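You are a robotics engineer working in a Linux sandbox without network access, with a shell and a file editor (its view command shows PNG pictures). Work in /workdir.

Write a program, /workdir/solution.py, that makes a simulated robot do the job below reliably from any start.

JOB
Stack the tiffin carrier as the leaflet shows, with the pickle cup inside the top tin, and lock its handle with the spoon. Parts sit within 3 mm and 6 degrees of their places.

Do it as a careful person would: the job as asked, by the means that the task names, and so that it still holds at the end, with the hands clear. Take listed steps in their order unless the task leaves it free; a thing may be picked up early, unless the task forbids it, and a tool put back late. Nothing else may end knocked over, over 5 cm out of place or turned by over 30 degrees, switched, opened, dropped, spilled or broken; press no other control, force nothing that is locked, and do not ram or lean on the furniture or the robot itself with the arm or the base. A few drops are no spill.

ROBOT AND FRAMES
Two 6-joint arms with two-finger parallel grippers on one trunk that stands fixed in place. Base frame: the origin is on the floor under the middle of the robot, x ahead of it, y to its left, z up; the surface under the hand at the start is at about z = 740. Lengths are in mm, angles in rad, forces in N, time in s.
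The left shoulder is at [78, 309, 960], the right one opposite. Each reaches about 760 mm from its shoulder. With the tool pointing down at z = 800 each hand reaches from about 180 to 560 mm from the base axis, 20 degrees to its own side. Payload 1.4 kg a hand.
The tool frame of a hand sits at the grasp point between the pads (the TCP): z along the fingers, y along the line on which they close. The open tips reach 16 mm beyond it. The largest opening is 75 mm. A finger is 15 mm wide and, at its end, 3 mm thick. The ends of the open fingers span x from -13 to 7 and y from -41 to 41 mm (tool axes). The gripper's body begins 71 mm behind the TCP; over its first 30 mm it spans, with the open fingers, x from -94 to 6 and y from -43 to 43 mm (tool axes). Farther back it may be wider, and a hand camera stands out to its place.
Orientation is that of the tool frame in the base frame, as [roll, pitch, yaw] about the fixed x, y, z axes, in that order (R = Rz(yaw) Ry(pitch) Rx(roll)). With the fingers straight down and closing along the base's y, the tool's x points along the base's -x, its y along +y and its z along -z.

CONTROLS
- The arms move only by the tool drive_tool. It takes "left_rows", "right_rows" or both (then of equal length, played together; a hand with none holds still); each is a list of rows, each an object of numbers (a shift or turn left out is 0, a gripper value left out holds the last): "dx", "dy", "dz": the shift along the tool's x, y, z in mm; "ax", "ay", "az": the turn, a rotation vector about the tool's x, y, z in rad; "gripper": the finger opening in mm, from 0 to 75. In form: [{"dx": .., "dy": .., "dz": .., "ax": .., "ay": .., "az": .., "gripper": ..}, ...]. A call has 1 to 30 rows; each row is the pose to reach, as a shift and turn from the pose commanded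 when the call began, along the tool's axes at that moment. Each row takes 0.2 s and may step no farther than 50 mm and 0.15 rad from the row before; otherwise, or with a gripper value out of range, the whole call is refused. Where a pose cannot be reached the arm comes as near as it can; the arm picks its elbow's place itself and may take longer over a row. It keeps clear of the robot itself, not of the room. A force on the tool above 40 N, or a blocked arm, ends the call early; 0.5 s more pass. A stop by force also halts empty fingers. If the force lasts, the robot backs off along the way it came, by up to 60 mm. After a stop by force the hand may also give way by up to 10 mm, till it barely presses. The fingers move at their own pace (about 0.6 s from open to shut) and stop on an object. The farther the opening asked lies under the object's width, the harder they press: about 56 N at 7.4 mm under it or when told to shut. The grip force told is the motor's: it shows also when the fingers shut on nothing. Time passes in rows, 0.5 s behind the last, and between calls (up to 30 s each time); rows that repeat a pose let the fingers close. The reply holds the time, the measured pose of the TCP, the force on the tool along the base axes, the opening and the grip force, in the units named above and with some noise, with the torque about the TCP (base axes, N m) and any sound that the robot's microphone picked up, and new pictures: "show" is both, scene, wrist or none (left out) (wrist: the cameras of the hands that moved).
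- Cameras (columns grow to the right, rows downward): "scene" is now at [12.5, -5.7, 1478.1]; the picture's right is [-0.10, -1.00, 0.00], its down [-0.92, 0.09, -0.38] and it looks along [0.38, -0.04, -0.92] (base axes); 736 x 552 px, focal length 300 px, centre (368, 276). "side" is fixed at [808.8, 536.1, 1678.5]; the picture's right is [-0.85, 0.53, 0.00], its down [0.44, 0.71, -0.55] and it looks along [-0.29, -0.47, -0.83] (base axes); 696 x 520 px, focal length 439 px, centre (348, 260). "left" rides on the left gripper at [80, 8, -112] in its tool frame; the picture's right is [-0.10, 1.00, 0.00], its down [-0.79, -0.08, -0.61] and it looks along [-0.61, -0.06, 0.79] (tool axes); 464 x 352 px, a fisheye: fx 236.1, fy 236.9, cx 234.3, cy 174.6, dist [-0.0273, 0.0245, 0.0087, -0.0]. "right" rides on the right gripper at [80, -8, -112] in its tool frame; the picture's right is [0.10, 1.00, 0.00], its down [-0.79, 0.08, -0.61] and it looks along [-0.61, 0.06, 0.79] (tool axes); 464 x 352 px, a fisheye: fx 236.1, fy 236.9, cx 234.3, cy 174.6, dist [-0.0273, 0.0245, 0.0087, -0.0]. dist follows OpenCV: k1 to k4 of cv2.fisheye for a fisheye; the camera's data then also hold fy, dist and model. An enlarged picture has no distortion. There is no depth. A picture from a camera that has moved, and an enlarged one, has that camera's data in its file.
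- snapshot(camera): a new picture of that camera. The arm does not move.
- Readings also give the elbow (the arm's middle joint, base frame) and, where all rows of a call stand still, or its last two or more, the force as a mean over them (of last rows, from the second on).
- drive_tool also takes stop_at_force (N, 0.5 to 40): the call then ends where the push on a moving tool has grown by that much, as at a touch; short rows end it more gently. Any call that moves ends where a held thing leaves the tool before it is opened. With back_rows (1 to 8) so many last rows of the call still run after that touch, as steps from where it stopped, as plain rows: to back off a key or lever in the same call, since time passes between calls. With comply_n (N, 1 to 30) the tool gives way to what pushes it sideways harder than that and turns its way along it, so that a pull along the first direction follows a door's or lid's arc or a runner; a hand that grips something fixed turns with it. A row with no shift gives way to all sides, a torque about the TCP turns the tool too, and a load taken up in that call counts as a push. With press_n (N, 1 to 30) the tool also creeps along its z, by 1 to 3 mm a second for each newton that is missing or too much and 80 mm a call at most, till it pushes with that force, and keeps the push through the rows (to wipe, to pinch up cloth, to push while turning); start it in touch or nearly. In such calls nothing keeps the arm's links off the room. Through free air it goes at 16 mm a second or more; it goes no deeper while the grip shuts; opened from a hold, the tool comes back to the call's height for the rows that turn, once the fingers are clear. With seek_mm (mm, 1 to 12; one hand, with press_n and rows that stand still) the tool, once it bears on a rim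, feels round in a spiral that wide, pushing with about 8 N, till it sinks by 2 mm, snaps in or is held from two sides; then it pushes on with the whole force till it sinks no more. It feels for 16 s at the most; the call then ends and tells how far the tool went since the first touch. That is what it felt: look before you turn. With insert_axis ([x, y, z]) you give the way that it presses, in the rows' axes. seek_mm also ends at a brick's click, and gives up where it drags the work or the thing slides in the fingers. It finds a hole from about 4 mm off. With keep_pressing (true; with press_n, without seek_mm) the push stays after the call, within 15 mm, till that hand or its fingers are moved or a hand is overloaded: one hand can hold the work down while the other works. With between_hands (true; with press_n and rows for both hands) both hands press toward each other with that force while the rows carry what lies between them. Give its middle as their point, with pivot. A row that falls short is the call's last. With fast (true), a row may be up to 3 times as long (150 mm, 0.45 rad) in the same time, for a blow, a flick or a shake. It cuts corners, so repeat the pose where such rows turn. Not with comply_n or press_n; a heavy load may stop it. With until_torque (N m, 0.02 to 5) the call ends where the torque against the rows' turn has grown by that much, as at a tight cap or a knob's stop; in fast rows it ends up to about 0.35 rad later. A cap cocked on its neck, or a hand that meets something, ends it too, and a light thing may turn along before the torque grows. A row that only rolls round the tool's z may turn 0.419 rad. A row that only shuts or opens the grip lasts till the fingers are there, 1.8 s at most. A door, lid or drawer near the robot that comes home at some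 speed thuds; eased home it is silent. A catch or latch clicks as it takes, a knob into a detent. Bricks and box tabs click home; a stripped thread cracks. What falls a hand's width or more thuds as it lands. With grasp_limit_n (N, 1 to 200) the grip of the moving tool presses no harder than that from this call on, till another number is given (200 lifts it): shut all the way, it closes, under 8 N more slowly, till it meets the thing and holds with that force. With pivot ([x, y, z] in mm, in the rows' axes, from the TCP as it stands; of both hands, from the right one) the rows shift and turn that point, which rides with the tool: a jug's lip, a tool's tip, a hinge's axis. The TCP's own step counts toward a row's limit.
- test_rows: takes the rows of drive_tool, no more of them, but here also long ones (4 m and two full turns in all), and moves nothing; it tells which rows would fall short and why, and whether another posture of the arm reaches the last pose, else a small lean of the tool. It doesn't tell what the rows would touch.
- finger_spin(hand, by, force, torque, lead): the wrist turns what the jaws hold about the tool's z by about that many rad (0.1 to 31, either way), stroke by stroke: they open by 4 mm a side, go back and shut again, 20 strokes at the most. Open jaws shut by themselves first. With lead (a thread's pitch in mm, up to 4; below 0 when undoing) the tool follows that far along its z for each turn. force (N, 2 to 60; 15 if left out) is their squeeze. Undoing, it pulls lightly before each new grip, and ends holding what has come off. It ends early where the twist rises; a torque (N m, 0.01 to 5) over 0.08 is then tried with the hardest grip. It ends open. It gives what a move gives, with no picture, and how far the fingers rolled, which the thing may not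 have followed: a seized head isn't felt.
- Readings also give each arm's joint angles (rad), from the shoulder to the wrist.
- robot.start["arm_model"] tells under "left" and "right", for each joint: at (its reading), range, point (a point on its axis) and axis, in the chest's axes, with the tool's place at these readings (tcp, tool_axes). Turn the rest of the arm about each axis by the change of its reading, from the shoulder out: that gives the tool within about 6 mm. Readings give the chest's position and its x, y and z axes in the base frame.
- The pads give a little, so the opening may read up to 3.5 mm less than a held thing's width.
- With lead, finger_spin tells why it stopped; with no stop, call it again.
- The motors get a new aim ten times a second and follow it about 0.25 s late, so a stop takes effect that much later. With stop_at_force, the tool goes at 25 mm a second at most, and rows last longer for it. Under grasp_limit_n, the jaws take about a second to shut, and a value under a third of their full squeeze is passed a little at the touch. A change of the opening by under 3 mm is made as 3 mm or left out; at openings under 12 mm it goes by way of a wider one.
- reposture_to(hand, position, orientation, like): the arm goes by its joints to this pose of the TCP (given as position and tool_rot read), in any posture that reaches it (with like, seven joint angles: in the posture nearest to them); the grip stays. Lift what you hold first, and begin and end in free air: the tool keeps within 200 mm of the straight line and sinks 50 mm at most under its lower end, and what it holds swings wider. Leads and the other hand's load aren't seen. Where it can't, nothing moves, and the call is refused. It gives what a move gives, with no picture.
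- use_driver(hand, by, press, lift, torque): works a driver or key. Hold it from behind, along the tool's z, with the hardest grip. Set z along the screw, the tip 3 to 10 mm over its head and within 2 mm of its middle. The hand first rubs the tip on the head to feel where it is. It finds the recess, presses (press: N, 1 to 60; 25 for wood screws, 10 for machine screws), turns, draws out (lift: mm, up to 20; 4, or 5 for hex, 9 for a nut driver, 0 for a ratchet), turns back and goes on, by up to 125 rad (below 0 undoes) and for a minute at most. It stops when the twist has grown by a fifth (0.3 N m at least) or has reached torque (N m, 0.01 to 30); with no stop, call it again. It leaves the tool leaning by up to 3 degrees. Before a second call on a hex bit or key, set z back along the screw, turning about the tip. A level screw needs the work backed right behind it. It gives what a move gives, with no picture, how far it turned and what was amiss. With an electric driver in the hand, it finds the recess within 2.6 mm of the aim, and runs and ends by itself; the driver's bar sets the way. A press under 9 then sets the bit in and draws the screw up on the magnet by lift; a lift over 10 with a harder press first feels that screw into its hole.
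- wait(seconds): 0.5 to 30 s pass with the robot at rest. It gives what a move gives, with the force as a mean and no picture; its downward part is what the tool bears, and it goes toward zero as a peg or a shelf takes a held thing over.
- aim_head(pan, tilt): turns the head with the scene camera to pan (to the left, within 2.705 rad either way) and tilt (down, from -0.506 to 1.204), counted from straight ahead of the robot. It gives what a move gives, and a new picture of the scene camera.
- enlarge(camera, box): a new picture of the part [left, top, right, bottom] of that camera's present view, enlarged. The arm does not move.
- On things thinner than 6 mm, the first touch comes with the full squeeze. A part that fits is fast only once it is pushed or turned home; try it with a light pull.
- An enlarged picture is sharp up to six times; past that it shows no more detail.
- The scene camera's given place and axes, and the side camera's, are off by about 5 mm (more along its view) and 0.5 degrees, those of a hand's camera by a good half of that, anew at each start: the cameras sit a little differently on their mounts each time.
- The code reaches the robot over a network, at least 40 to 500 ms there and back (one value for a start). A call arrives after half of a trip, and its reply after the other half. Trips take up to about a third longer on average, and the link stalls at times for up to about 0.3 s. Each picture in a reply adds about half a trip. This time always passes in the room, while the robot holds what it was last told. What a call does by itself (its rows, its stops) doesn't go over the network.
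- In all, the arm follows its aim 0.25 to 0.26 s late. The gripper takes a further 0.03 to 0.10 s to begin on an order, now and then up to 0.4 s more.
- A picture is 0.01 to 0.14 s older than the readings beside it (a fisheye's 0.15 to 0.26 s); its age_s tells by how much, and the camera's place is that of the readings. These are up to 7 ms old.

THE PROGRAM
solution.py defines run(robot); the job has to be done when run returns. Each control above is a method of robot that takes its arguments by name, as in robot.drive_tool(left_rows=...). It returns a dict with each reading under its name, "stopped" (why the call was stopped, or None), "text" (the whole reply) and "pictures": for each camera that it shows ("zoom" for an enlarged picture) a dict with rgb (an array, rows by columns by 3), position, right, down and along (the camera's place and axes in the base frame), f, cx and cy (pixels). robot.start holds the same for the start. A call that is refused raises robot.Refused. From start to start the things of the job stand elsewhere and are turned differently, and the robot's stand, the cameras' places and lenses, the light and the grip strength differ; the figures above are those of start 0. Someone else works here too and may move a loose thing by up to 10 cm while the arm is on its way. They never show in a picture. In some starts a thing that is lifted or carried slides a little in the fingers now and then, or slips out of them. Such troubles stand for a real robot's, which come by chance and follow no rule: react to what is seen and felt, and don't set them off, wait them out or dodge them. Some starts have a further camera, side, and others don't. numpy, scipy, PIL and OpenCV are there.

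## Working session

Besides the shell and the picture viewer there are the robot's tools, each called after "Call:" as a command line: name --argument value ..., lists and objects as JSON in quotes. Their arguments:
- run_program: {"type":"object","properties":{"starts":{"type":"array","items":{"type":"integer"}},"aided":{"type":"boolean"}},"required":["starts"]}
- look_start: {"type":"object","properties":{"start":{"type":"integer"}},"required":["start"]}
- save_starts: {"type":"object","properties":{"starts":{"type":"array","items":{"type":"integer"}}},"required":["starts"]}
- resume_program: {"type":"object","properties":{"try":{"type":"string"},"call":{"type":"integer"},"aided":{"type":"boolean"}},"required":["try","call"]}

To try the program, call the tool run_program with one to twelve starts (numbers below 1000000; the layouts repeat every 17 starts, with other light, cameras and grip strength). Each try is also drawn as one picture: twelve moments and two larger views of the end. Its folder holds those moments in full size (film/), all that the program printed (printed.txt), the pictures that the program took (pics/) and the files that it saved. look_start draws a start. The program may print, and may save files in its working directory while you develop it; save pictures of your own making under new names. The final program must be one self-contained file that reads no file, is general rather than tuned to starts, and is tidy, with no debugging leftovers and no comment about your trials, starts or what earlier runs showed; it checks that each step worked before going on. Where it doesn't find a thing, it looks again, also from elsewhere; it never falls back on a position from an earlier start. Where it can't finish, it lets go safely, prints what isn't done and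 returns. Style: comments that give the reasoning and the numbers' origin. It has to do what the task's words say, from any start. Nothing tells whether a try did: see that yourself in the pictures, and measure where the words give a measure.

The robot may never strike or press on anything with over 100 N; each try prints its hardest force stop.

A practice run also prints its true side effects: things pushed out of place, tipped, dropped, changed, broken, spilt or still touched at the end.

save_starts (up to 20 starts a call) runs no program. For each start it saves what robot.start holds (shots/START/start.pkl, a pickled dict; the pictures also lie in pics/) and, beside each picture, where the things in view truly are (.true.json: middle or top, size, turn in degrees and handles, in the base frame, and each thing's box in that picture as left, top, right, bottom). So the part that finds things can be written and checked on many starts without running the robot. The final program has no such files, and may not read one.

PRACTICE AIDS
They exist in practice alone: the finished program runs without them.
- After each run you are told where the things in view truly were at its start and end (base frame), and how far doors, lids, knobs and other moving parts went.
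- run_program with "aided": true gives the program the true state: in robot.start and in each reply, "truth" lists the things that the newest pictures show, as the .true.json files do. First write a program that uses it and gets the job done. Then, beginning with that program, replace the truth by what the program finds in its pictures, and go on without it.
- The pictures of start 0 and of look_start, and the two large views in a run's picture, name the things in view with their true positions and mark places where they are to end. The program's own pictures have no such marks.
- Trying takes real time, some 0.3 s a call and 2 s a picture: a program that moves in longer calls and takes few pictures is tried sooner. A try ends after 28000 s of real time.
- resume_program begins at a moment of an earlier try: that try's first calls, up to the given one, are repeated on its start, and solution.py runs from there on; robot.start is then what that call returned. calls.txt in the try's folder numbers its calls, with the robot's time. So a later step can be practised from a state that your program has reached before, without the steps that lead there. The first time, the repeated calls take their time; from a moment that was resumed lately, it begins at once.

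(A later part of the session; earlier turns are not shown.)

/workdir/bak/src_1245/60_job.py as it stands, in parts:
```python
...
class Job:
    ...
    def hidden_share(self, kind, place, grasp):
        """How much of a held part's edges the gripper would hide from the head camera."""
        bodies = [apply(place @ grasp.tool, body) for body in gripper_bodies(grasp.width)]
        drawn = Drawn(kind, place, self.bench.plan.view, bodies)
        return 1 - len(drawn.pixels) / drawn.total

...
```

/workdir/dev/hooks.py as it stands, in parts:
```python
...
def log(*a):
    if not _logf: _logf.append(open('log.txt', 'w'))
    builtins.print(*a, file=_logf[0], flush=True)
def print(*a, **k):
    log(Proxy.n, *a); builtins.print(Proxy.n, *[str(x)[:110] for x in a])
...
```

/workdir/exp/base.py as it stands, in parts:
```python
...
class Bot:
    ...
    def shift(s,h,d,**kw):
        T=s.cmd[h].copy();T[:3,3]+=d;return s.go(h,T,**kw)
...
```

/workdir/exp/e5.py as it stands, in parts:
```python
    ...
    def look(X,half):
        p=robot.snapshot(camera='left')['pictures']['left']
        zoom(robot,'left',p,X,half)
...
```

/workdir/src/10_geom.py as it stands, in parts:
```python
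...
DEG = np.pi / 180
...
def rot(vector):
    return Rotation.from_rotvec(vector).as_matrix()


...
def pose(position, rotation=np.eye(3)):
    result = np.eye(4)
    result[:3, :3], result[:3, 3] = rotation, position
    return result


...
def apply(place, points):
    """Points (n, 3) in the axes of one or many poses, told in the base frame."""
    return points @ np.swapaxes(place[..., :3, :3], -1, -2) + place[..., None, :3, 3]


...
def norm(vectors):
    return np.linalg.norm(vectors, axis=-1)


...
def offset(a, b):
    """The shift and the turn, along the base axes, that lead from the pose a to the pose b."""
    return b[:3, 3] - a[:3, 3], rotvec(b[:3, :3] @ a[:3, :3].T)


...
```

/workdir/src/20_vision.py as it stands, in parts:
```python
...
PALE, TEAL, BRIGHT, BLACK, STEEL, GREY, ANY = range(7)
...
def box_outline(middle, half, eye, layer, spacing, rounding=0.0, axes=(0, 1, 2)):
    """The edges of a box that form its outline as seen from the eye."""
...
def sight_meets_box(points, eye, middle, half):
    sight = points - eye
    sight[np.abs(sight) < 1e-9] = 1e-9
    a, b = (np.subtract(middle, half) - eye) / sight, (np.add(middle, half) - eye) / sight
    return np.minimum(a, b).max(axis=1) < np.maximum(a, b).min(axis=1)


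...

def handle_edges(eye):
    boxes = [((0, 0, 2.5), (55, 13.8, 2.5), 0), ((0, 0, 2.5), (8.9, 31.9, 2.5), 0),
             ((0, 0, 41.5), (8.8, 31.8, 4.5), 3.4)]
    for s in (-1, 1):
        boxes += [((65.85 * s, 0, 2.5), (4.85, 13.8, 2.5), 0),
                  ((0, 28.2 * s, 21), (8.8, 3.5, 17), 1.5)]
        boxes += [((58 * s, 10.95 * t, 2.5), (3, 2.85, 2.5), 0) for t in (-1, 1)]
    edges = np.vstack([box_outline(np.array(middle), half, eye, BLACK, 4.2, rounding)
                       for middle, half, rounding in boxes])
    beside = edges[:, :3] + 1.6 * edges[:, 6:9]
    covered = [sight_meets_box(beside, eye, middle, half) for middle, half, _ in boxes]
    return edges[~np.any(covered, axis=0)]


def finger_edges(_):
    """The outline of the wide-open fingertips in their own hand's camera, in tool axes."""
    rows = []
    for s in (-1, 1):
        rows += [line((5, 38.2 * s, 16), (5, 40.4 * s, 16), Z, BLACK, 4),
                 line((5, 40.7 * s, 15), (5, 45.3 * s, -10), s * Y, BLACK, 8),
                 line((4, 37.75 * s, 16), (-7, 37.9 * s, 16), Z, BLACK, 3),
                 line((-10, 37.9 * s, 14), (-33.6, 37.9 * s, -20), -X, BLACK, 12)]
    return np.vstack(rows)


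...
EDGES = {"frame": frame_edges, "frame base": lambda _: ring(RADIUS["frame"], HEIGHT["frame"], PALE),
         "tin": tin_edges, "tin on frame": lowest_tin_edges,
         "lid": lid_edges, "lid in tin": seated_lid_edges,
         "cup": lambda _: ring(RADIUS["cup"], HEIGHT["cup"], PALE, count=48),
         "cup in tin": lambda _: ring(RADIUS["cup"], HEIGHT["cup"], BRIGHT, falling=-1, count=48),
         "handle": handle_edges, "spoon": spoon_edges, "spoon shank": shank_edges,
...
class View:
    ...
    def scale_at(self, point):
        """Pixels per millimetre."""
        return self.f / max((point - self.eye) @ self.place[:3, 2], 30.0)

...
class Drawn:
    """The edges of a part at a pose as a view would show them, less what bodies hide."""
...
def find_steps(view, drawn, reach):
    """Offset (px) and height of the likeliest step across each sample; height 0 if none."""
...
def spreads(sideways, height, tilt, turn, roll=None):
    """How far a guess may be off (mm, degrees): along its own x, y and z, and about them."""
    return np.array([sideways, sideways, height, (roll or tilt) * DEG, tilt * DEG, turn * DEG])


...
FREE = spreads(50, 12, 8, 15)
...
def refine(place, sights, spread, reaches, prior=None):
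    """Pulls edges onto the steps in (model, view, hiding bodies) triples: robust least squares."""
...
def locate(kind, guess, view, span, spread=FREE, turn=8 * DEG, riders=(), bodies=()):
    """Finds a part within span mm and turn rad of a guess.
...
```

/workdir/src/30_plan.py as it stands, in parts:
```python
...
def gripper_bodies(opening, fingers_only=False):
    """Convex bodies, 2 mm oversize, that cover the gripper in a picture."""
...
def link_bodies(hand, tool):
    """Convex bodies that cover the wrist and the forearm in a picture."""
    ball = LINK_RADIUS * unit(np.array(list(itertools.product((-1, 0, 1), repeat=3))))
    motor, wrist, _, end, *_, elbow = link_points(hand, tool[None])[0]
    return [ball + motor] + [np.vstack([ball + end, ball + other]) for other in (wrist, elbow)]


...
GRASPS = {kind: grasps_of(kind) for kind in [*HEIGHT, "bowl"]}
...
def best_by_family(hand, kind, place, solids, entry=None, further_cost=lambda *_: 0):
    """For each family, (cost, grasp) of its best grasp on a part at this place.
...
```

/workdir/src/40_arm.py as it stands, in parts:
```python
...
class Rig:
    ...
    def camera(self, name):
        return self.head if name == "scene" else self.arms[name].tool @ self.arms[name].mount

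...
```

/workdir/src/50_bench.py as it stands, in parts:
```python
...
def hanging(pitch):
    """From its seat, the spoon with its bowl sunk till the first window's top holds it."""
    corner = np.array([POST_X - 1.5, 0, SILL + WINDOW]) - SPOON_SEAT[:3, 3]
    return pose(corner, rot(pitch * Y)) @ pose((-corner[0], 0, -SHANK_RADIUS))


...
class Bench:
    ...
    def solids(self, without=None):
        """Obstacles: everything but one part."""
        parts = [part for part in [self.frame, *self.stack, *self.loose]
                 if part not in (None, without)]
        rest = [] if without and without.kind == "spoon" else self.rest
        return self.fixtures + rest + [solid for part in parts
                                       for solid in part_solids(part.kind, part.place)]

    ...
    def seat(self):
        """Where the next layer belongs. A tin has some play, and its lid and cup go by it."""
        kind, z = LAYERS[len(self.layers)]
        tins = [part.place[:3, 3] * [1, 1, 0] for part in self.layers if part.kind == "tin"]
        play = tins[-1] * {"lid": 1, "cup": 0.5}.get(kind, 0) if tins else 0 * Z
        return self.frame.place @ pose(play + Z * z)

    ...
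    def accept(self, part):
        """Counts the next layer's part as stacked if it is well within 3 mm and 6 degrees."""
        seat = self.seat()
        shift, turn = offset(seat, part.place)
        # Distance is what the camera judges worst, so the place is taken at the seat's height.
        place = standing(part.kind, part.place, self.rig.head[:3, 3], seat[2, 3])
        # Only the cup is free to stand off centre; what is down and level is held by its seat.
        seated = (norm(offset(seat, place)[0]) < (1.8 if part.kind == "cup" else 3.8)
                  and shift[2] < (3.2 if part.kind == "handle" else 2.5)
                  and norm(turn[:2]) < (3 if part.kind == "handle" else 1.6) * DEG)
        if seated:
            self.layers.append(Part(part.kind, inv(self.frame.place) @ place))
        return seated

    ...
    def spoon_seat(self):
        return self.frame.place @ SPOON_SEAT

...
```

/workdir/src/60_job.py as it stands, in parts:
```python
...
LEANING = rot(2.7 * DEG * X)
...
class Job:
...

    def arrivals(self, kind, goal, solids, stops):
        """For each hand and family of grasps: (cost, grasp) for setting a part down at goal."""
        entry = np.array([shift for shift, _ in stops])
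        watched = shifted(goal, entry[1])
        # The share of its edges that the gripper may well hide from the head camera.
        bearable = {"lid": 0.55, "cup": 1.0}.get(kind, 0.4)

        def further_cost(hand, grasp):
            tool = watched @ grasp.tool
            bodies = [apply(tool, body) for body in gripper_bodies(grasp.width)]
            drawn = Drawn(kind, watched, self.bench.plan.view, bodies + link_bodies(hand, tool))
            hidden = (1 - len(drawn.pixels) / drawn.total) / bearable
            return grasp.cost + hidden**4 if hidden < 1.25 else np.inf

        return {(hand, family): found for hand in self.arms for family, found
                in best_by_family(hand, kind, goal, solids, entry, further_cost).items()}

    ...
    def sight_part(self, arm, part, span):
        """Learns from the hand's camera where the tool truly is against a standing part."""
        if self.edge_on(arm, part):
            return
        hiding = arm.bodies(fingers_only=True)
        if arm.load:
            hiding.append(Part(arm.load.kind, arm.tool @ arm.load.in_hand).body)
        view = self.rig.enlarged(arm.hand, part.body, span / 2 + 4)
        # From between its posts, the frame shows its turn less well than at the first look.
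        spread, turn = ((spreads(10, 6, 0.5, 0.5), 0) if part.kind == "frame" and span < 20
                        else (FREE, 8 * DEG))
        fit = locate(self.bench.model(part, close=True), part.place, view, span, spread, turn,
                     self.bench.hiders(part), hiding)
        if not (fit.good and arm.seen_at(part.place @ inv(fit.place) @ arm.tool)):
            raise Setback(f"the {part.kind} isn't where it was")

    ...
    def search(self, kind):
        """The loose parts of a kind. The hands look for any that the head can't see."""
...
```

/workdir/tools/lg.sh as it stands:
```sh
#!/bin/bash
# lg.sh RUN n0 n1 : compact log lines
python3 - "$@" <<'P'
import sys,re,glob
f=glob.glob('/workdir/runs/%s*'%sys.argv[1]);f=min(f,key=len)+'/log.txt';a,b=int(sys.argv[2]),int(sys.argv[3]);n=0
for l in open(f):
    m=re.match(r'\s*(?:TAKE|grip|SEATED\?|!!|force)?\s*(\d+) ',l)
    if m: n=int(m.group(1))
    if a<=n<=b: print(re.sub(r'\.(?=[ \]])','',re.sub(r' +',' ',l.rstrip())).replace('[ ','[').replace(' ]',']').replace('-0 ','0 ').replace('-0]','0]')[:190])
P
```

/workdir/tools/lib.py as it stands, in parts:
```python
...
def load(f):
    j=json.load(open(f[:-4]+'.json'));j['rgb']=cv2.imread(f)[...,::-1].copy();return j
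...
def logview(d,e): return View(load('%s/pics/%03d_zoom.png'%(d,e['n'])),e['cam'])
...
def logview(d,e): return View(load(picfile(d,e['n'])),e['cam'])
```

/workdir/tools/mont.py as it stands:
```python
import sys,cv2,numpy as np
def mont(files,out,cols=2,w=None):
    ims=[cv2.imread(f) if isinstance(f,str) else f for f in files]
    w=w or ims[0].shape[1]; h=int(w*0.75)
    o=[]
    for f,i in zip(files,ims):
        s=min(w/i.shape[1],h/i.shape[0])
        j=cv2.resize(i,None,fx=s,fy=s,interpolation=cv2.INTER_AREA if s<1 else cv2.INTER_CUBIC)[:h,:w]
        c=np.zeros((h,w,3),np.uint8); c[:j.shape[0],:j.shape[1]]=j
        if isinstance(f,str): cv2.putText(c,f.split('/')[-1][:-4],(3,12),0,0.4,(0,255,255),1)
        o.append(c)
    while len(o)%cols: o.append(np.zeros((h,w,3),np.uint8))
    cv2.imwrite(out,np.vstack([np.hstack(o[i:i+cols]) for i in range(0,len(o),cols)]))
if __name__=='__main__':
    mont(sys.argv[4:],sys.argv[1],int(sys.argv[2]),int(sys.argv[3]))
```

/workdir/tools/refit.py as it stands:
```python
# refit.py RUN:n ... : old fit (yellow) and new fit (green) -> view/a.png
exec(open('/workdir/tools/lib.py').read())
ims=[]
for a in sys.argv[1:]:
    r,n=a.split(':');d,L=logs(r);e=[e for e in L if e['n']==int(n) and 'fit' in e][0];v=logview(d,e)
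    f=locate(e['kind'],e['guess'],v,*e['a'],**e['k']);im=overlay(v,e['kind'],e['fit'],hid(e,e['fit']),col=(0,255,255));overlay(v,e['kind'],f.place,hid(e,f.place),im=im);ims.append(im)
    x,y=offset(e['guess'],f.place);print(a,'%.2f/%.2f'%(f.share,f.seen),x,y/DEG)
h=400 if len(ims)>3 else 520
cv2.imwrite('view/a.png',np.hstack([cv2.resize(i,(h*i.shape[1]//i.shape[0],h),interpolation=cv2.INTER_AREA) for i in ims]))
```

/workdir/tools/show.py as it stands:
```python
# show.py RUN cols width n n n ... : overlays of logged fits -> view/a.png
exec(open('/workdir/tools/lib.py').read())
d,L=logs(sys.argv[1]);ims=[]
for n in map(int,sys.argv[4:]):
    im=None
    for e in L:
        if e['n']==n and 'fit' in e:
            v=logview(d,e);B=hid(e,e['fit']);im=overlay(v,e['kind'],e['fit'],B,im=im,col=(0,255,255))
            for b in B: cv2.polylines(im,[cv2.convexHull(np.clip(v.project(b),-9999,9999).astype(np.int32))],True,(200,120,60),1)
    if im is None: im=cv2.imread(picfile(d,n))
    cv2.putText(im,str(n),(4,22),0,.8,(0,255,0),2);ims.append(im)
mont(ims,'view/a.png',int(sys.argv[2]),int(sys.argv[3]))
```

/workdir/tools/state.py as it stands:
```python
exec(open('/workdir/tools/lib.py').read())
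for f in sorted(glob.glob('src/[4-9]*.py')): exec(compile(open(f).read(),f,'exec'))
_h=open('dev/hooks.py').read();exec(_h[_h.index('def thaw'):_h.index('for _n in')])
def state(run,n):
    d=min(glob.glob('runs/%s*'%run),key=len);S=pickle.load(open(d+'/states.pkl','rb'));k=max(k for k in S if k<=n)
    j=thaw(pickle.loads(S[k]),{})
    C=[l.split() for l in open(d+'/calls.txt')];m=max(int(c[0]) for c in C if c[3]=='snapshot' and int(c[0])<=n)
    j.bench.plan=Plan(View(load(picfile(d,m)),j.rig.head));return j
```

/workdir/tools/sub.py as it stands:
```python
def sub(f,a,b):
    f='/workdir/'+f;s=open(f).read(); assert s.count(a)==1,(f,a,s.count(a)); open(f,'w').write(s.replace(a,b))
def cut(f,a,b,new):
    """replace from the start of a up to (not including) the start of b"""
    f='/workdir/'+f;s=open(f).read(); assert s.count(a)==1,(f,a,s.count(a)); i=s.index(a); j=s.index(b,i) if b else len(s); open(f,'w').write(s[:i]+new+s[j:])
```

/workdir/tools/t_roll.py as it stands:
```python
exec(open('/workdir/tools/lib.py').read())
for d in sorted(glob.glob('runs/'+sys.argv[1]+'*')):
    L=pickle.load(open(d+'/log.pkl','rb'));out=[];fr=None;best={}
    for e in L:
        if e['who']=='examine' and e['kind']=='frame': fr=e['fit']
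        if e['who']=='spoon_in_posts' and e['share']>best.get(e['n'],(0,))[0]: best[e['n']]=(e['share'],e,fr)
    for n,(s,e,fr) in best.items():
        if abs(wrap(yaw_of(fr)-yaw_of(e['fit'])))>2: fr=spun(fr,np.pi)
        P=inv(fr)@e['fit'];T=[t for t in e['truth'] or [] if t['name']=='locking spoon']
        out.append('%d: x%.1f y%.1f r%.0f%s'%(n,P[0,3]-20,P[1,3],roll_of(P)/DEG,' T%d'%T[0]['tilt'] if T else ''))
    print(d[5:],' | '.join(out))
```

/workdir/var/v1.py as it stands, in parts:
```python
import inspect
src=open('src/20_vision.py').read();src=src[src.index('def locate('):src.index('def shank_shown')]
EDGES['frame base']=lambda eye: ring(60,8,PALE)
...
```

View /workdir/view/a.png

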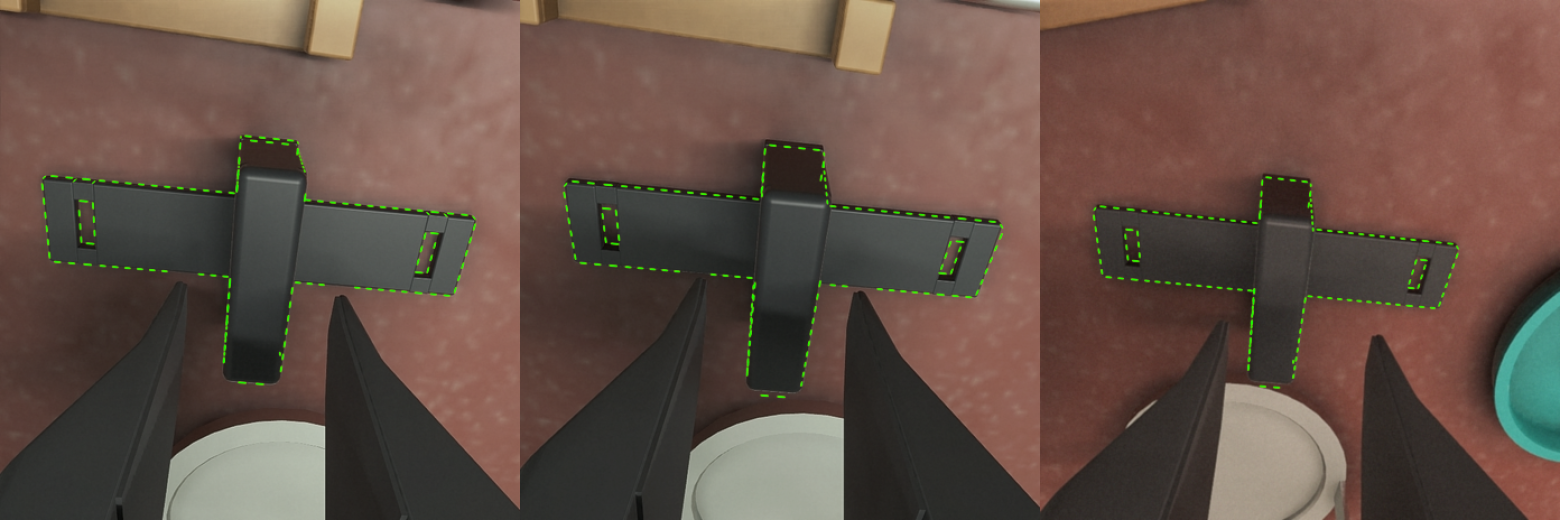

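```bash
cd /workdir; cat > tools/t_handle.py <<'E'
import os;os.environ['OMP_NUM_THREADS']=os.environ['OPENBLAS_NUM_THREADS']='1'
exec(open('/workdir/tools/lib.py').read())
def make(eye,w,t,r,L,ax,ay,top,ar,s0,s1,sy,fy):
    boxes=[((0,0,t/2),(s0,w,t/2),r),((0,0,t/2),(ax,fy,t/2),r),((0,0,top-4.5),(ax,ay,4.5),ar)]
    for s in(-1,1):
        boxes+=[(((L+s1)/2*s,0,t/2),((L-s1)/2,w,t/2),r),((0,(ay-3.6)*s,21),(ax,3.5,17),1.5)]
        boxes+=[(((s0+s1)/2*s,(w+sy)/2*u,t/2),((s1-s0)/2,(w-sy)/2,t/2),r) for u in(-1,1)]
    e=np.vstack([box_outline(np.array(m),h,eye,BLACK,4.2,q) for m,h,q in boxes]);b=e[:,:3]+1.6*e[:,6:9]
    e=e[~np.any([sight_meets_box(b,eye,m,h) for m,h,_ in boxes],axis=0)]
    ends=e[(abs(e[:,1])>25)&(e[:,3]!=0)]
    return np.vstack([e,ends,ends])
p=dict(w=13.8,t=5,r=0.5,L=70.7,ax=8.8,ay=31.8,top=46,ar=3.4,s0=55,s1=61,sy=8.1,fy=31.9)
EDGES['handle']=lambda eye:make(eye,**p);C=[]
for d in sorted(glob.glob('runs/04[01]*'))[::2]:
    L=pickle.load(open(d+'/log.pkl','rb'))
    E=[e for e in L if e['who']=='sight_part' and e['kind']=='handle' and e['guess'][2,3]<800][-2:-1]
    if len(C)%3==0: E+=[e for e in L if e['who']=='examine' and e['kind']=='handle' and e['share']>.7][:1]
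    for e in E:
        v=logview(d,e);B=e['k']['bodies'];sp=FREE if e['who']!='examine' else spreads(50,.2,.1,15);C.append([refine(e['fit'],[('handle',v,B)],sp,(3.5,2.5,1.6,1)).place,v,B,sp])
def score(upd=False):
    s=[]
    for c in C:
        P,v,B,sp=c;f=refine(P,[('handle',v,B)],sp,(1.0,));d=Drawn('handle',f.place,v,B);sc=v.scale_at(d.points.mean(0))
        o,h=find_steps(v,d,1.2*sc);s.append(np.mean(1/(1+(o[h>0]/sc/.3)**2)))
        if upd: c[0]=f.place
    return np.mean(s)
best=score();print(len(C),best,flush=True)
for st in(.5,.5,.25,.25,.25,.12):
    for k in p:
        if k=='L': continue
        for sg in(1,-1):
            p[k]+=sg*st;s=score() if p['r']>=0 else 0
            if s>best: best=s;break
            p[k]-=sg*st
    score(True);best=score();print('%.3f'%best,{k:round(v,2) for k,v in p.items()},flush=True)
E
time timeout 550 python3 tools/t_handle.py
```

```text
18 0.7982046537102048
0.799 {'w': 13.8, 't': 5.0, 'r': 0.5, 'L': 70.7, 'ax': 8.8, 'ay': 31.8, 'top': 46.0, 'ar': 3.4, 's0': 55.0, 's1': 61.0, 'sy': 8.1, 'fy': 31.9}
0.799 {'w': 13.8, 't': 5.0, 'r': 0.5, 'L': 70.7, 'ax': 8.8, 'ay': 31.8, 'top': 46.0, 'ar': 3.4, 's0': 55.0, 's1': 61.0, 'sy': 8.1, 'fy': 31.9}
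0.800 {'w': 13.8, 't': 5.0, 'r': 0.5, 'L': 70.7, 'ax': 8.8, 'ay': 31.8, 'top': 46.0, 'ar': 3.15, 's0': 55.0, 's1': 61.0, 'sy': 8.1, 'fy': 31.9}
0.800 {'w': 13.8, 't': 5.0, 'r': 0.5, 'L': 70.7, 'ax': 8.8, 'ay': 31.8, 'top': 46.0, 'ar': 3.15, 's0': 55.0, 's1': 61.0, 'sy': 7.85, 'fy': 31.9}
0.801 {'w': 13.8, 't': 5.0, 'r': 0.5, 'L': 70.7, 'ax': 8.8, 'ay': 31.8, 'top': 46.0, 'ar': 3.15, 's0': 55.0, 's1': 61.0, 'sy': 7.85, 'fy': 31.9}
0.806 {'w': 13.8, 't': 5.12, 'r': 0.5, 'L': 70.7, 'ax': 8.8, 'ay': 31.68, 'top': 46.12, 'ar': 3.15, 's0': 55.0, 's1': 61.0, 'sy': 7.97, 'fy': 31.9}
real	0m44.776s
user	0m43.234s
sys	0m0.204s
```

```bash
cd /workdir; python3 - <<'E'
exec(open('tools/sub.py').read())
V='src/20_vision.py'
cut(V,'def handle_edges(eye):','def finger_edges','''def handle_edges(eye):
    boxes = [((0, 0, 2.5), (55, 13.8, 2.5), 0.5), ((0, 0, 2.5), (8.8, 31.9, 2.5), 0.5),
             ((0, 0, 41.5), (8.8, 31.8, 4.5), 3.2)]
    for s in (-1, 1):
        boxes += [((65.85 * s, 0, 2.5), (4.85, 13.8, 2.5), 0.5),
                  ((0, 28.2 * s, 21), (8.8, 3.5, 17), 1.5)]
        boxes += [((58 * s, 10.9 * t, 2.5), (3, 2.9, 2.5), 0.5) for t in (-1, 1)]
    edges = np.vstack([box_outline(np.array(middle), half, eye, BLACK, 4.2, rounding)
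                       for middle, half, rounding in boxes])
    beside = edges[:, :3] + 1.6 * edges[:, 6:9]
    covered = [sight_meets_box(beside, eye, middle, half) for middle, half, _ in boxes]
    edges = edges[~np.any(covered, axis=0)]
    # Only the arch's short ends tell the roll, so they weigh more.
    ends = edges[(np.abs(edges[:, 1]) > 25) & (edges[:, 3] != 0)]
    return np.vstack([edges, ends, ends])


''')
sub('src/60_job.py','''        # From between its posts, the frame shows its turn less well than at the first look.
        spread, turn = ((spreads(10, 6, 0.5, 0.5), 0) if part.kind == "frame" and span < 20
                        else (FREE, 8 * DEG))
''','''        spread, turn = FREE, 8 * DEG
        if span < 20:  # from right above, these two show less than they did at the first look
            spread, turn = {"frame": (spreads(10, 6, 0.5, 0.5), 0),
                            "handle": (spreads(10, 6, 2, 3), 3 * DEG)}.get(part.kind, (spread, turn))
''')
E
cat > /tmp/t6.py <<'E'
import os;os.environ['OMP_NUM_THREADS']=os.environ['OPENBLAS_NUM_THREADS']='1'
exec(open('/workdir/tools/lib.py').read())
import multiprocessing;cv2.setNumThreads(0)
J=[(d,a) for d in sorted(glob.glob('runs/039*')+glob.glob('runs/04[01]*')) for a in pickle.load(open(d+'/log.pkl','rb')) if a['who']=='examine' and a['kind']=='handle' and 880<a['guess'][2,3]<895]
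def one(i):
    d,a=J[i];f=locate('handle',a['guess'],logview(d,a),*a['a'],**a['k']);o=[]
    for s,P in((a['share'],a['fit']),(f.share,f.place)):
        x,y=offset(a['guess'],P);o+=[s,x[2],*y/DEG]
    return o
S=np.array(multiprocessing.Pool().map(one,range(len(J))));np.set_printoptions(precision=2);print(len(S));print(np.percentile(S,[0,10,50,90,100],axis=0))
E
time python3 /tmp/t6.py; python3 tools/refit.py 041_start72:31 041_start72:33 041_start78:25 041_start68:520 041_start74:53 039_start38:25 036_start6:51
```

```text
34
[[ 0.79  1.12 -0.21  1.73 -0.74  0.83  1.8  -0.28  0.09 -0.71]
 [ 0.83  1.59 -0.08  1.89 -0.53  0.84  2.03 -0.15  0.28 -0.55]
 [ 0.87  2.11  0.04  2.16 -0.16  0.87  2.52 -0.02  0.38 -0.13]
 [ 0.88  2.64  0.19  2.44  0.12  0.89  2.82  0.08  0.47  0.13]
 [ 0.89  2.74  0.73  2.63  0.52  0.91  3.24  0.59  0.58  0.59]]
041_start72:31 0.83/0.81 [0. 0. 0.] [ 0.7 -6.8  0.1]
041_start72:33 0.79/0.77 [-0.1  1.5  1.4] [ 0.4 -1.2  0.4]
041_start78:25 0.71/0.71 [ 4.6 -7.9  0.3] [-1.5  0.3 -0.8]
041_start68:520 0.78/0.78 [-0.4 -4.  -0.2] [ 8.  -0.1 -0.1]
041_start74:53 0.80/0.79 [-2.3  0.6 -0.4] [-1.1 -6.7 -0.1]
039_start38:25 0.67/0.67 [ -1.6 -14.8   0.5] [-2.7  2.1 -0.8]
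036_start6:51 0.74/0.72 [-0.7 16.8 -0.1] [1.6 5.7 0.1]
real	0m5.822s
user	0m9.248s
sys	0m0.272s
```

```bash
cd /workdir; python3 - <<'E'
exec(open('tools/sub.py').read())
sub('src/50_bench.py','''                  and shift[2] < (3.2 if part.kind == "handle" else 2.5)
                  and norm(turn[:2]) < (3 if part.kind == "handle" else 1.6) * DEG)''','''                  and shift[2] < (5 if part.kind == "handle" else 2.5)  # black looks 2 mm nearer
                  and norm(turn[:2]) < (2.5 if part.kind == "handle" else 1.6) * DEG)''')
E
python3 - <<'E'
import re,glob,collections,numpy as np
S=collections.defaultdict(list)
for f in glob.glob('/workdir/runs/039*/log.txt')+glob.glob('/workdir/runs/04[01]*/log.txt'):
    L=open(f).read().split('\n')
    for p,a,b in zip(L,L[1:],L[2:]):
        if a.startswith('SEATED'):
            v=list(map(float,re.findall(r'-?\d+\.\d*',a)));m=re.search(r'(\d\.\d\d)/',p);S[a.split()[2],a.split()[3],b.strip()].append([float(m[1]),np.hypot(*v[:2]),v[2],np.hypot(*v[3:5])])
np.set_printoptions(precision=2,suppress=True)
for k in sorted(S): v=np.array(S[k]);print(k,len(v),v.min(0),v.max(0))
E
tools/lg.sh 041_start72 835 875 | grep -v spoon_in_posts | cut -c1-150
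```

```text
('0', 'tin', '-> False') 3 [ 0.67  3.13 -7.    2.7 ] [ 0.71 13.05 -2.1   2.86]
('0', 'tin', '-> True') 36 [ 0.7   0.1  -1.9   0.36] [0.92 2.34 0.2  0.81]
('1', 'lid', '-> True') 36 [ 0.92  0.32 -1.    0.1 ] [1.   2.22 0.8  0.71]
('2', 'tin', '-> True') 36 [ 0.86  0.1  -1.8   0.28] [0.93 1.41 0.5  0.81]
('3', 'lid', '-> True') 36 [ 0.93  0.22 -0.6   0.1 ] [1.   2.45 1.   0.42]
('4', 'tin', '-> True') 36 [ 0.83  0.2  -1.2   0.2 ] [0.95 1.63 0.5  0.58]
('5', 'cup', '-> False') 19 [ 0.96  1.87 -0.5   0.36] [ 0.99  3.22 -0.2   0.92]
('5', 'cup', '-> True') 34 [ 0.95  0.4  -0.5   0.4 ] [ 1.    1.91 -0.2   0.95]
('6', 'lid', '-> True') 34 [ 0.94  0.22 -0.5   0.  ] [1.   2.56 1.   0.36]
('7', 'handle', '-> True') 34 [0.79 0.45 1.1  1.7 ] [0.89 2.46 2.7  2.69]
 836 watch spoon 0.89/0.20 [341.7 -42.3 895] t2.2 y-102 d[3.6 -0.1 0] r[0 0 -2] F[0 -2 0] T 333 -47 897 y-101 t5
 837 stereo spoon 0.78/0.24 [339.8 -42.4 897.7] t3.3 y-101 d[-1.9 -0.1 2.8] r[2.5 -0.6 1.2] F[0 -2 0] T 333 -47 897 y-101 t5
 tip [-79.5 1.4 3.9] bowl [99.3 -1 -3.5] rot [2.3 2.3 -0.8] shown 56
 837 watch frame 0.75/0.44 [347 -1.7 740.5] t0.1 y-100 d[0.1 0.9 0] r[0 0 -0.1] F[0 -2 0] T 342 -4 740 y-101 t0
 842 watch spoon 0.84/0.20 [341.7 -35.7 896.9] t2.2 y-102 d[2.6 1.9 0] r[-0.1 0.1 -1.4] F[-2 -3 -1] T 334 -42 898 y-101 t4
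 843 stereo spoon 0.76/0.20 [340.4 -36.3 898.4] t3.0 y-101 d[-1.3 -0.6 1.5] r[1.4 -0.3 0.6] F[-2 -3 -1] T 334 -42 898 y-101 t4
 tip [-84.8 1 4] bowl [94.1 -1.4 -2.4] rot [2.2 2 -0.8] shown 53
 844 sight_load spoon 0.77/0.31 [341.3 -40.8 906.7] t6.6 y-102 d[2.2 -3.2 9.8] r[5.2 -1.3 -1.9] F[-2 -3 -1] T 334 -42 898 y-101 t4
 in hand off [4.5 -3.8 -6] [0.6 -1.6 2.4]
 845 watch spoon 0.69/0.17 [335.8 -40.9 906.1] t6.2 y-99 d[-5.4 -0.1 -0.6] r[-0.7 -0.2 3.5] F[-2 -3 -1] T 334 -42 898 y-101 t4
 846 stereo spoon 0.47/0.14 [339.4 -40.2 898.7] t3.9 y-101 d[3.6 0.7 -7.4] r[-2.5 0.7 -1.9] F[-2 -3 -1] T 334 -42 898 y-101 t4
 tip [-80.7 -0.2 5.8] bowl [98.1 -0.9 -3.4] rot [2.6 2.9 -0.3] shown 57
846 Trying again: the spoon isn't seen in the hand
 grip 847 42 -> 41.6 shift [9.8 -5.9 0.4] skew [2.2 -2 -0.7] sag [2.5 -7.9 -3 -22 15.9 2.2] F [-0.6 0.3 -0.3]
 852 examine frame 0.76/0.55 [347 3.1 740.5] t0.0 y-100 d[0 4.8 0] r[0 0 -0.1] F[0 0 -1] T 343 1 740 y-100 t0
TAKE 853 t=1568 spoon right [337.9 -41.7 904.3] -> [343.4 -16.6 898] lean 10 cost 0.1 0
 855 sight_part spoon 0.93/0.68 [330.1 -37 917.1] t24.1 y-101 d[-7.8 4.6 12.7] r[4 0.4 1.1] F[0 1 2] T 334 -43 902 y-101 t22
 858 sight_part spoon 0.97/0.65 [337.1 -41.4 904.8] t22.0 y-102 d[-0.8 0.3 0.5] r[0.1 -0.1 0] F[0 1 2] T 334 -43 902 y-101 t22
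 863 sight_part spoon 0.95/0.49 [337.7 -40.4 904.1] t22.1 y-102 d[-0.2 1.3 -0.2] r[0 -0.2 -0.1] F[1 0 0] T 334 -43 902 y-101 t22
 grip 864 0 -> 27.2 shift [6.7 -3.9 -5.8] skew [-4.1 -0.1 -1] sag [1.6 -4.7 0.2 -0.4 2 -1.3] F [-1 -0.4 -0.1]
 867 sight_part handle 0.65/0.65 [346.3 -10.1 901.1] t4.5 y-103 d[-0.9 -12.9 12.5] r[-2.3 -3.9 -1.3] F[-2 0 -2] T 343 2 888 y-101 t0
 869 sight_part handle 0.67/0.67 [346.2 2.7 889.9] t0.2 y-101 d[-1 -0.1 1.3] r[0 0.2 -0.1] F[3 -1 0] T 343 2 888 y-101 t0
 870 sight_load spoon 0.73/0.46 [339.3 -37.6 892.6] t4.2 y-100 d[-0.7 3.4 -5.3] r[-1.4 -0.8 0.9] F[3 -1 0] T 333 -43 896 y-98 t3
 in hand off [-3.1 1.6 5.7] [0.8 1.2 -1.2]
 871 watch spoon 0.74/0.24 [342 -39.5 891.7] t4.0 y-98 d[2.7 -1.8 -1] r[0.5 0 2.2] F[3 -1 0] T 333 -43 896 y-98 t3
 872 stereo spoon 0.61/0.21 [337.8 -39.7 899.3] t4.5 y-98 d[-4.2 -0.3 7.6] r[-1.4 0.2 -0.7] F[3 -1 0] T 333 -43 896 y-98 t3
 tip [-76.1 -5.3 -2.2] bowl [102.6 1.7 4] rot [4.1 -1.9 2.3] shown 69
872 Trying again: the spoon isn't seen in the hand
 grip 873 42 -> 42.2 shift [6.7 -3.9 -5.8] skew [-4.1 -0.1 -1] sag [1.6 -4.7 0.2 -0.4 2 -1.3] F [-0.4 -2.1 -0.5]
```

```bash
cd /workdir; python3 tools/show.py 041_start72 3 540 842 843 844; for f in runs/039*/log.txt runs/04[01]*/log.txt; do awk -v f=$f '/TAKE.*spoon/{k++; l=$0} k>1&&/watch +spoon/{split($4,a,"/"); if(m==""||a[2]<m)m=a[2]; s+=a[2]; n++} /examine +frame/{fr=$0} END{if(n){sub(/.*lean/,"lean",l); sub(/ d\[.*/,"",fr); sub(/.*frame/,"",fr); printf "%s min %.2f mean %.2f %s %s\n", substr(f,6,11), m, s/n, l, fr}}' $f; done | sort -k3 -n | awk 'NR<9||NR%6==0'
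```

```text
041_start72 min 0.17 mean 0.33 lean 20 cost 0.4 0   0.79/0.58 [347.    3.1 740.7] t0.0 y-101
039_start38 min 0.18 mean 0.24 lean 20 cost 0.4 0   0.83/0.55 [373.6  -0.9 740.2] t0.1 y-89
040_start63 min 0.19 mean 0.23 lean 20 cost 0.1 0   0.83/0.55 [361.5   0.5 740.2] t0.1 y-94
039_start49 min 0.21 mean 0.41 lean 20 cost 0.5 0   0.84/0.56 [383.    0.3 740.5] t0.2 y-92
040_start66 min 0.21 mean 0.43 lean 20 cost 0.5 0   0.83/0.55 [390.5 -19.8 740.3] t0.1 y-95
039_start46 min 0.22 mean 0.28 lean 30 cost 1.5 0   0.83/0.55 [351.5   0.3 740.5] t0.1 y-94
039_start47 min 0.22 mean 0.33 lean 20 cost 0.5 0   0.86/0.57 [370.2  -0.2 740. ] t0.1 y-92
040_start48 min 0.22 mean 0.27 lean 20 cost 0.4 0   0.80/0.54 [400.7   1.7 740.5] t0.1 y-93
039_start8/ min 0.25 mean 0.34 lean 30 cost 1.5 0   0.86/0.58 [353.1  -4.5 740.3] t0.1 y-95
040_start45 min 0.29 mean 0.34 lean 10 cost 0.1 0   0.82/0.55 [368.8  -5.2 740.5] t0.2 y-94
040_start39 min 0.37 mean 0.42 lean 30 cost 4.7 -5   0.83/0.56 [413.7  -2.3 740.6] t0.1 y-90
```

View /workdir/view/a.png

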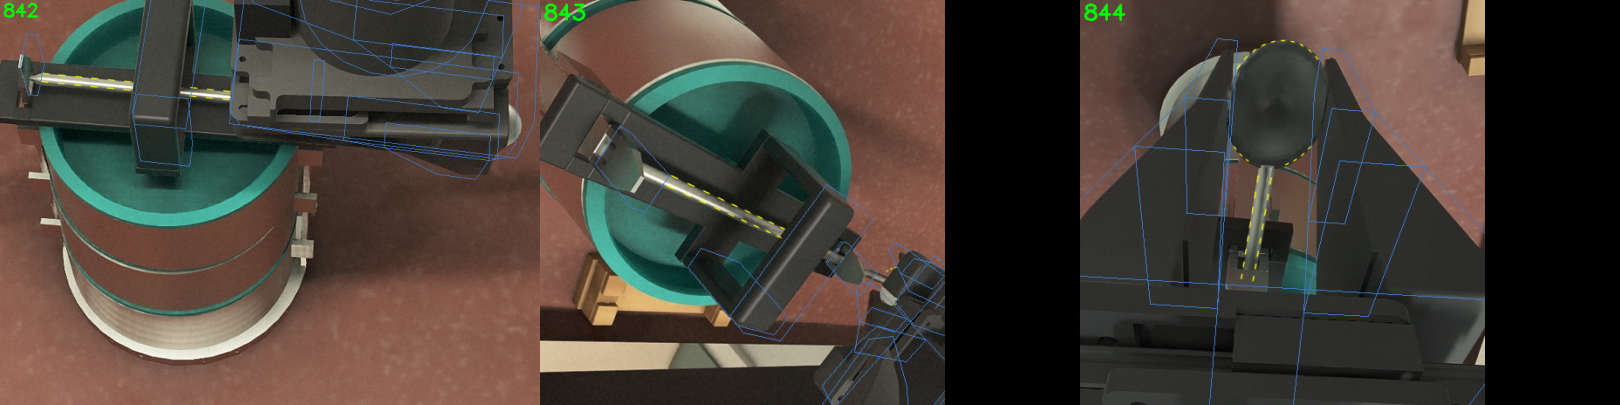

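```bash
cd /workdir; cat tools/t_pass.py; python3 tools/t_roll.py 041 | cut -c1-200 | tail -20; python3 tools/t_pass.py 041 | cut -c1-200 | tail -20
```

```text
import glob,re,sys
for r in sorted(sum([glob.glob('runs/%s*'%a) for a in sys.argv[1:]],[])):
    L=open(r+'/log.txt').read().split('\n');P=[i for i,l in enumerate(L) if l.startswith('TAKE') and ' spoon ' in l]
    for a,b in zip(P,P[1:]+[len(L)]):
        S=L[a:b];tips=[l for l in S if ' tip ' in l];st=[l for l in S if 'stereo' in l];sp=[l for l in S if 'sight_part spoon' in l];sl=[l for l in S if 'in hand off' in l]
        end=[l for l in S if 'spoon_in_posts' in l]
        if not tips or not any('grip' in l and ' 42 ' in l for l in S) or not end: continue
        T=lambda l:l.split()[-1]
        g=[l for l in S if 'grip' in l and ' 0 ->' in l][0]
        print(r[9:],L[a].split()[1],'lean',L[a].split('lean')[1].split()[0],'fam',L[a].split()[-1],'from',T(sp[-1]),'open',g.split()[4],'| first',re.search(r'rot \[ *(\S+)',tips[0])[1],T(st[0]),'| last',re.search(r'tip (.*) shown',tips[-1])[1],T(st[-1]),'=>',T(end[-1]),'AGAIN' if any('Trying' in l for l in S) else '')
041_start68 583: x-2.7 y-17.2 r-75 T176 | 622: x10.1 y-16.5 r-15 T176 | 662: x1.6 y-9.0 r11 T176 | 703: x10.1 y-16.5 r-15 T176 | 731: x10.1 y-16.5 r-15 T176 | 772: x10.0 y-16.5 r-15 T176
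041_start69 586: x11.2 y-17.4 r1 T176 | 630: x11.2 y-17.4 r1 T176 | 679: x11.2 y-17.4 r1 T176 | 723: x11.3 y-17.4 r0 T176 | 765: x11.2 y-17.4 r1 T176 | 806: x11.3 y-17.4 r1 T176
041_start70 567: x8.8 y-15.9 r-0 T15 | 578: x9.5 y-18.3 r0 T15 | 589: x9.2 y-18.0 r15 T15 | 600: x8.7 y-16.2 r-15 T15 | 613: x9.5 y-18.4 r0 T15 | 621: x9.5 y-18.0 r15 T15
041_start71 608: x10.5 y-16.4 r75 T9 | 619: x10.5 y-16.4 r75 T9 | 627: x10.5 y-16.4 r75 T9 | 635: x10.9 y-18.0 r-15 T9 | 643: x10.5 y-16.4 r75 T9 | 657: x10.8 y-15.3 r75 T9
041_start72 708: x10.6 y-15.3 r-17 T15 | 778: x47.4 y3.5 r44 T48 | 853: x25.9 y2.0 r16 T22 | 879: x26.9 y1.6 r5 T17 | 939: x-0.8 y-0.1 r-15 T15 | 967: x-1.0 y-0.7 r9 T6 | 994: x-0.0 y-0.8 r10 T9 | 102
041_start73 591: x11.4 y-16.7 r15 T23 | 599: x10.9 y-15.6 r-45 T23 | 607: x10.8 y-14.5 r-0 T23 | 615: x11.4 y-17.1 r1 T23 | 623: x4.7 y-17.0 r0 T23 | 631: x11.0 y-15.6 r-45 T23
041_start74 
041_start75 543: x10.3 y-18.3 r-15 T15 | 626: x47.9 y-0.2 r14 T23 | 677: x-1.4 y-0.7 r16 T15 | 714: x-0.5 y-0.3 r4 T4
041_start76 
041_start77 
041_start78 495: x18.6 y-17.5 r0 T15 | 499: x11.2 y-17.5 r0 T15 | 502: x11.2 y-17.5 r0 T15 | 505: x11.2 y-17.5 r0 T15 | 508: x17.8 y-17.8 r-15 T15 | 511: x18.3 y-17.8 r-15 T15
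041_start79 554: x10.2 y-15.8 r-15 T172 | 619: x46.7 y-2.0 r13 T158 | 676: x-0.4 y-1.0 r15 T165 | 714: x-0.2 y-1.1 r9 T171 | 750: x-0.5 y-1.2 r6 T175 | 755: x-0.5 y-1.2 r6 T175
start72 778 lean 0 fam 0 from t48 open 26.8 | first 2.6 t4 | last [-80.7  -0.2   5.8] bowl [98.1 -0.9 -3.4] rot [ 2.6  2.9 -0.3] t4 => t22 AGAIN
start72 853 lean 10 fam 0 from t22 open 27.2 | first 4.1 t3 | last [-76.1  -5.3  -2.2] bowl [102.6   1.7   4. ] rot [ 4.1 -1.9  2.3] t3 => t17 AGAIN
start72 879 lean 10 fam 0 from t17 open 26.8 | first 7.6 t3 | last [-101.3   -1.5    1.4] bowl [77.7  0.5  0.7] rot [7.4 0.3 0.6] t2 => t15 
start72 939 lean 30 fam 0 from t15 open 27.2 | first 3.3 t4 | last [-101.7    1.2    0.8] bowl [77.3  0.1  0.1] rot [ 3.3  0.2 -0.4] t4 => t6 
start72 967 lean 20 fam 0 from t6 open 27.0 | first 3.8 t4 | last [-101.3    1.3    1. ] bowl [77.6  0.6 -0.2] rot [ 3.9  0.4 -0.2] t5 => t9 
start72 994 lean 20 fam 0 from t9 open 27.2 | first 3. t4 | last [-101.3    0.8    0.6] bowl [77.7  0.2  1.4] rot [ 3.1 -0.3 -0.2] t4 => t6 
start72 1024 lean 20 fam 0 from t6 open 27.2 | first 2.4 t3 | last [-102.     0.4    0.2] bowl [77.   1.3  1.3] rot [ 2.7 -0.3  0.3] t4 => t15 
start72 1066 lean 20 fam 0 from t15 open 26.8 | first 2.2 t2 | last [-101.4    1.2    1.3] bowl [77.6  0.1 -0.1] rot [ 2.3  0.4 -0.3] t3 => t5 
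start75 626 lean 20 fam 0 from t23 open 27.0 | first 3.2 t4 | last [-101.8   -0.5    1.8] bowl [77.2  0.6  0.1] rot [3.2 0.6 0.3] t3 => t15 
start75 677 lean 20 fam 0 from t15 open 27.3 | first 2.7 t3 | last [-101.8    0.8    0.7] bowl [77.2  0.4 -1.3] rot [ 2.6  0.7 -0.2] t3 => t4 
start79 619 lean 10 fam 0 from t158 open 26.8 | first 4.7 t176 | last [-100.8   -1.1    2.4] bowl [78.1 -0.4 -0.9] rot [4.7 1.1 0.2] t177 => t165 
start79 676 lean 20 fam 0 from t165 open 27.1 | first 2.7 t174 | last [-101.    -0.5    0.6] bowl [78.  -1.3  0.5] rot [ 2.5  0.  -0.3] t174 => t171 
start79 714 lean 20 fam 0 from t171 open 27.1 | first 2.1 t175 | last [-101.2    0.3    1. ] bowl [77.8  1.2 -1.3] rot [2.1 0.7 0.3] t175 => t175 
```

```bash
cd /workdir; python3 - <<'E'
exec(open('tools/sub.py').read())
J='src/60_job.py'
sub(J,'''    def arrivals(self, kind, goal, solids, stops):''','''    def hidden_share(self, kind, place, hand, grasp):
        """How much of a held part's edges the arm hides from the head camera."""
        tool = place @ grasp.tool
        bodies = [apply(tool, body) for body in gripper_bodies(grasp.width)]
        drawn = Drawn(kind, place, self.bench.plan.view, bodies + link_bodies(hand, tool))
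        return 1 - len(drawn.pixels) / drawn.total

    def arrivals(self, kind, goal, solids, stops):''')
sub(J,'''        # The share of its edges that the gripper may well hide from the head camera.
        bearable = {"lid": 0.55, "cup": 1.0}.get(kind, 0.4)
''','''        bearable = {"lid": 0.55, "cup": 1.0}.get(kind, 0.4)
''')
sub(J,'''            tool = watched @ grasp.tool
            bodies = [apply(tool, body) for body in gripper_bodies(grasp.width)]
            drawn = Drawn(kind, watched, self.bench.plan.view, bodies + link_bodies(hand, tool))
            hidden = (1 - len(drawn.pixels) / drawn.total) / bearable
''','''            hidden = self.hidden_share(kind, watched, hand, grasp) / bearable
''')
E
cat > /tmp/t7.py <<'E'
exec(open('/workdir/tools/state.py').read())
for run,n in (('041_start72',853),('040_start63',600),('039_start38',600),('040_start66',700),('040_start39',800)):
    j=state(run,n);seat=j.bench.spoon_seat()@pose(0*X,LEANING);o=[]
    for g in GRASPS['bowl']:
        if g.family[0]==0: o.append('%.2f/%.2f'%tuple(j.hidden_share('spoon',seat@pose(x*X),'right',g) for x in (29,0)))
    H=j.bench.spoon_seat()@hanging(22*DEG)@pose(47*X,rot(15*DEG*X))
    print(run,seat[:2,3],o,[(f[0],round(f[1]/DEG),round(float(c),1)) for f,(c,g) in best_by_family('right','bowl',H,j.bench.solids()).items() if f[0]==0])
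E
python3 /tmp/t7.py; grep -h stereo runs/039*/log.txt runs/04[01]*/log.txt | awk '{split($4,a,"/"); print a[2], a[1]}' | sort -n | awk 'NR<12||NR%60==0' | tr '\n' ';'
```

```text
041_start72 [343.4 -16.6] ['0.65/0.66', '0.59/0.61', '0.52/0.54', '0.40/0.43'] [(0, 0, 0.0), (0, 10, 0.0), (0, 20, 0.1), (0, 30, 0.5)]
040_start63 [360.4 -19.4] ['0.61/0.63', '0.56/0.59', '0.45/0.46', '0.35/0.35'] [(0, 0, 0.0), (0, 10, 0.0), (0, 20, 0.0), (0, 30, 0.1)]
039_start38 [374.3 -21. ] ['0.61/0.61', '0.56/0.56', '0.44/0.44', '0.35/0.35'] [(0, 0, 0.0), (0, 10, 0.0), (0, 20, 0.0), (0, 30, 0.0)]
040_start66 [389.2 -39.7] ['0.61/0.63', '0.55/0.56', '0.43/0.44', '0.35/0.35'] [(0, 0, 0.0), (0, 10, 0.0), (0, 20, 0.0), (0, 30, 0.0)]
040_start39 [413.9 -22.2] ['0.61/0.61', '0.52/0.54', '0.40/0.41', '0.34/0.35'] [(0, 0, 0.0), (0, 10, 0.0), (0, 20, 0.0), (0, 30, 0.0)]
0.14 0.47;0.20 0.76;0.21 0.61;0.22 0.57;0.23 0.58;0.23 0.59;0.24 0.56;0.24 0.58;0.24 0.65;0.24 0.66;0.24 0.75;0.29 0.69;0.31 0.90;0.34 0.63;0.36 0.78;0.39 0.74;0.43 0.69;0.48 0.78;0.54 0.92;0.61 0.87;
```

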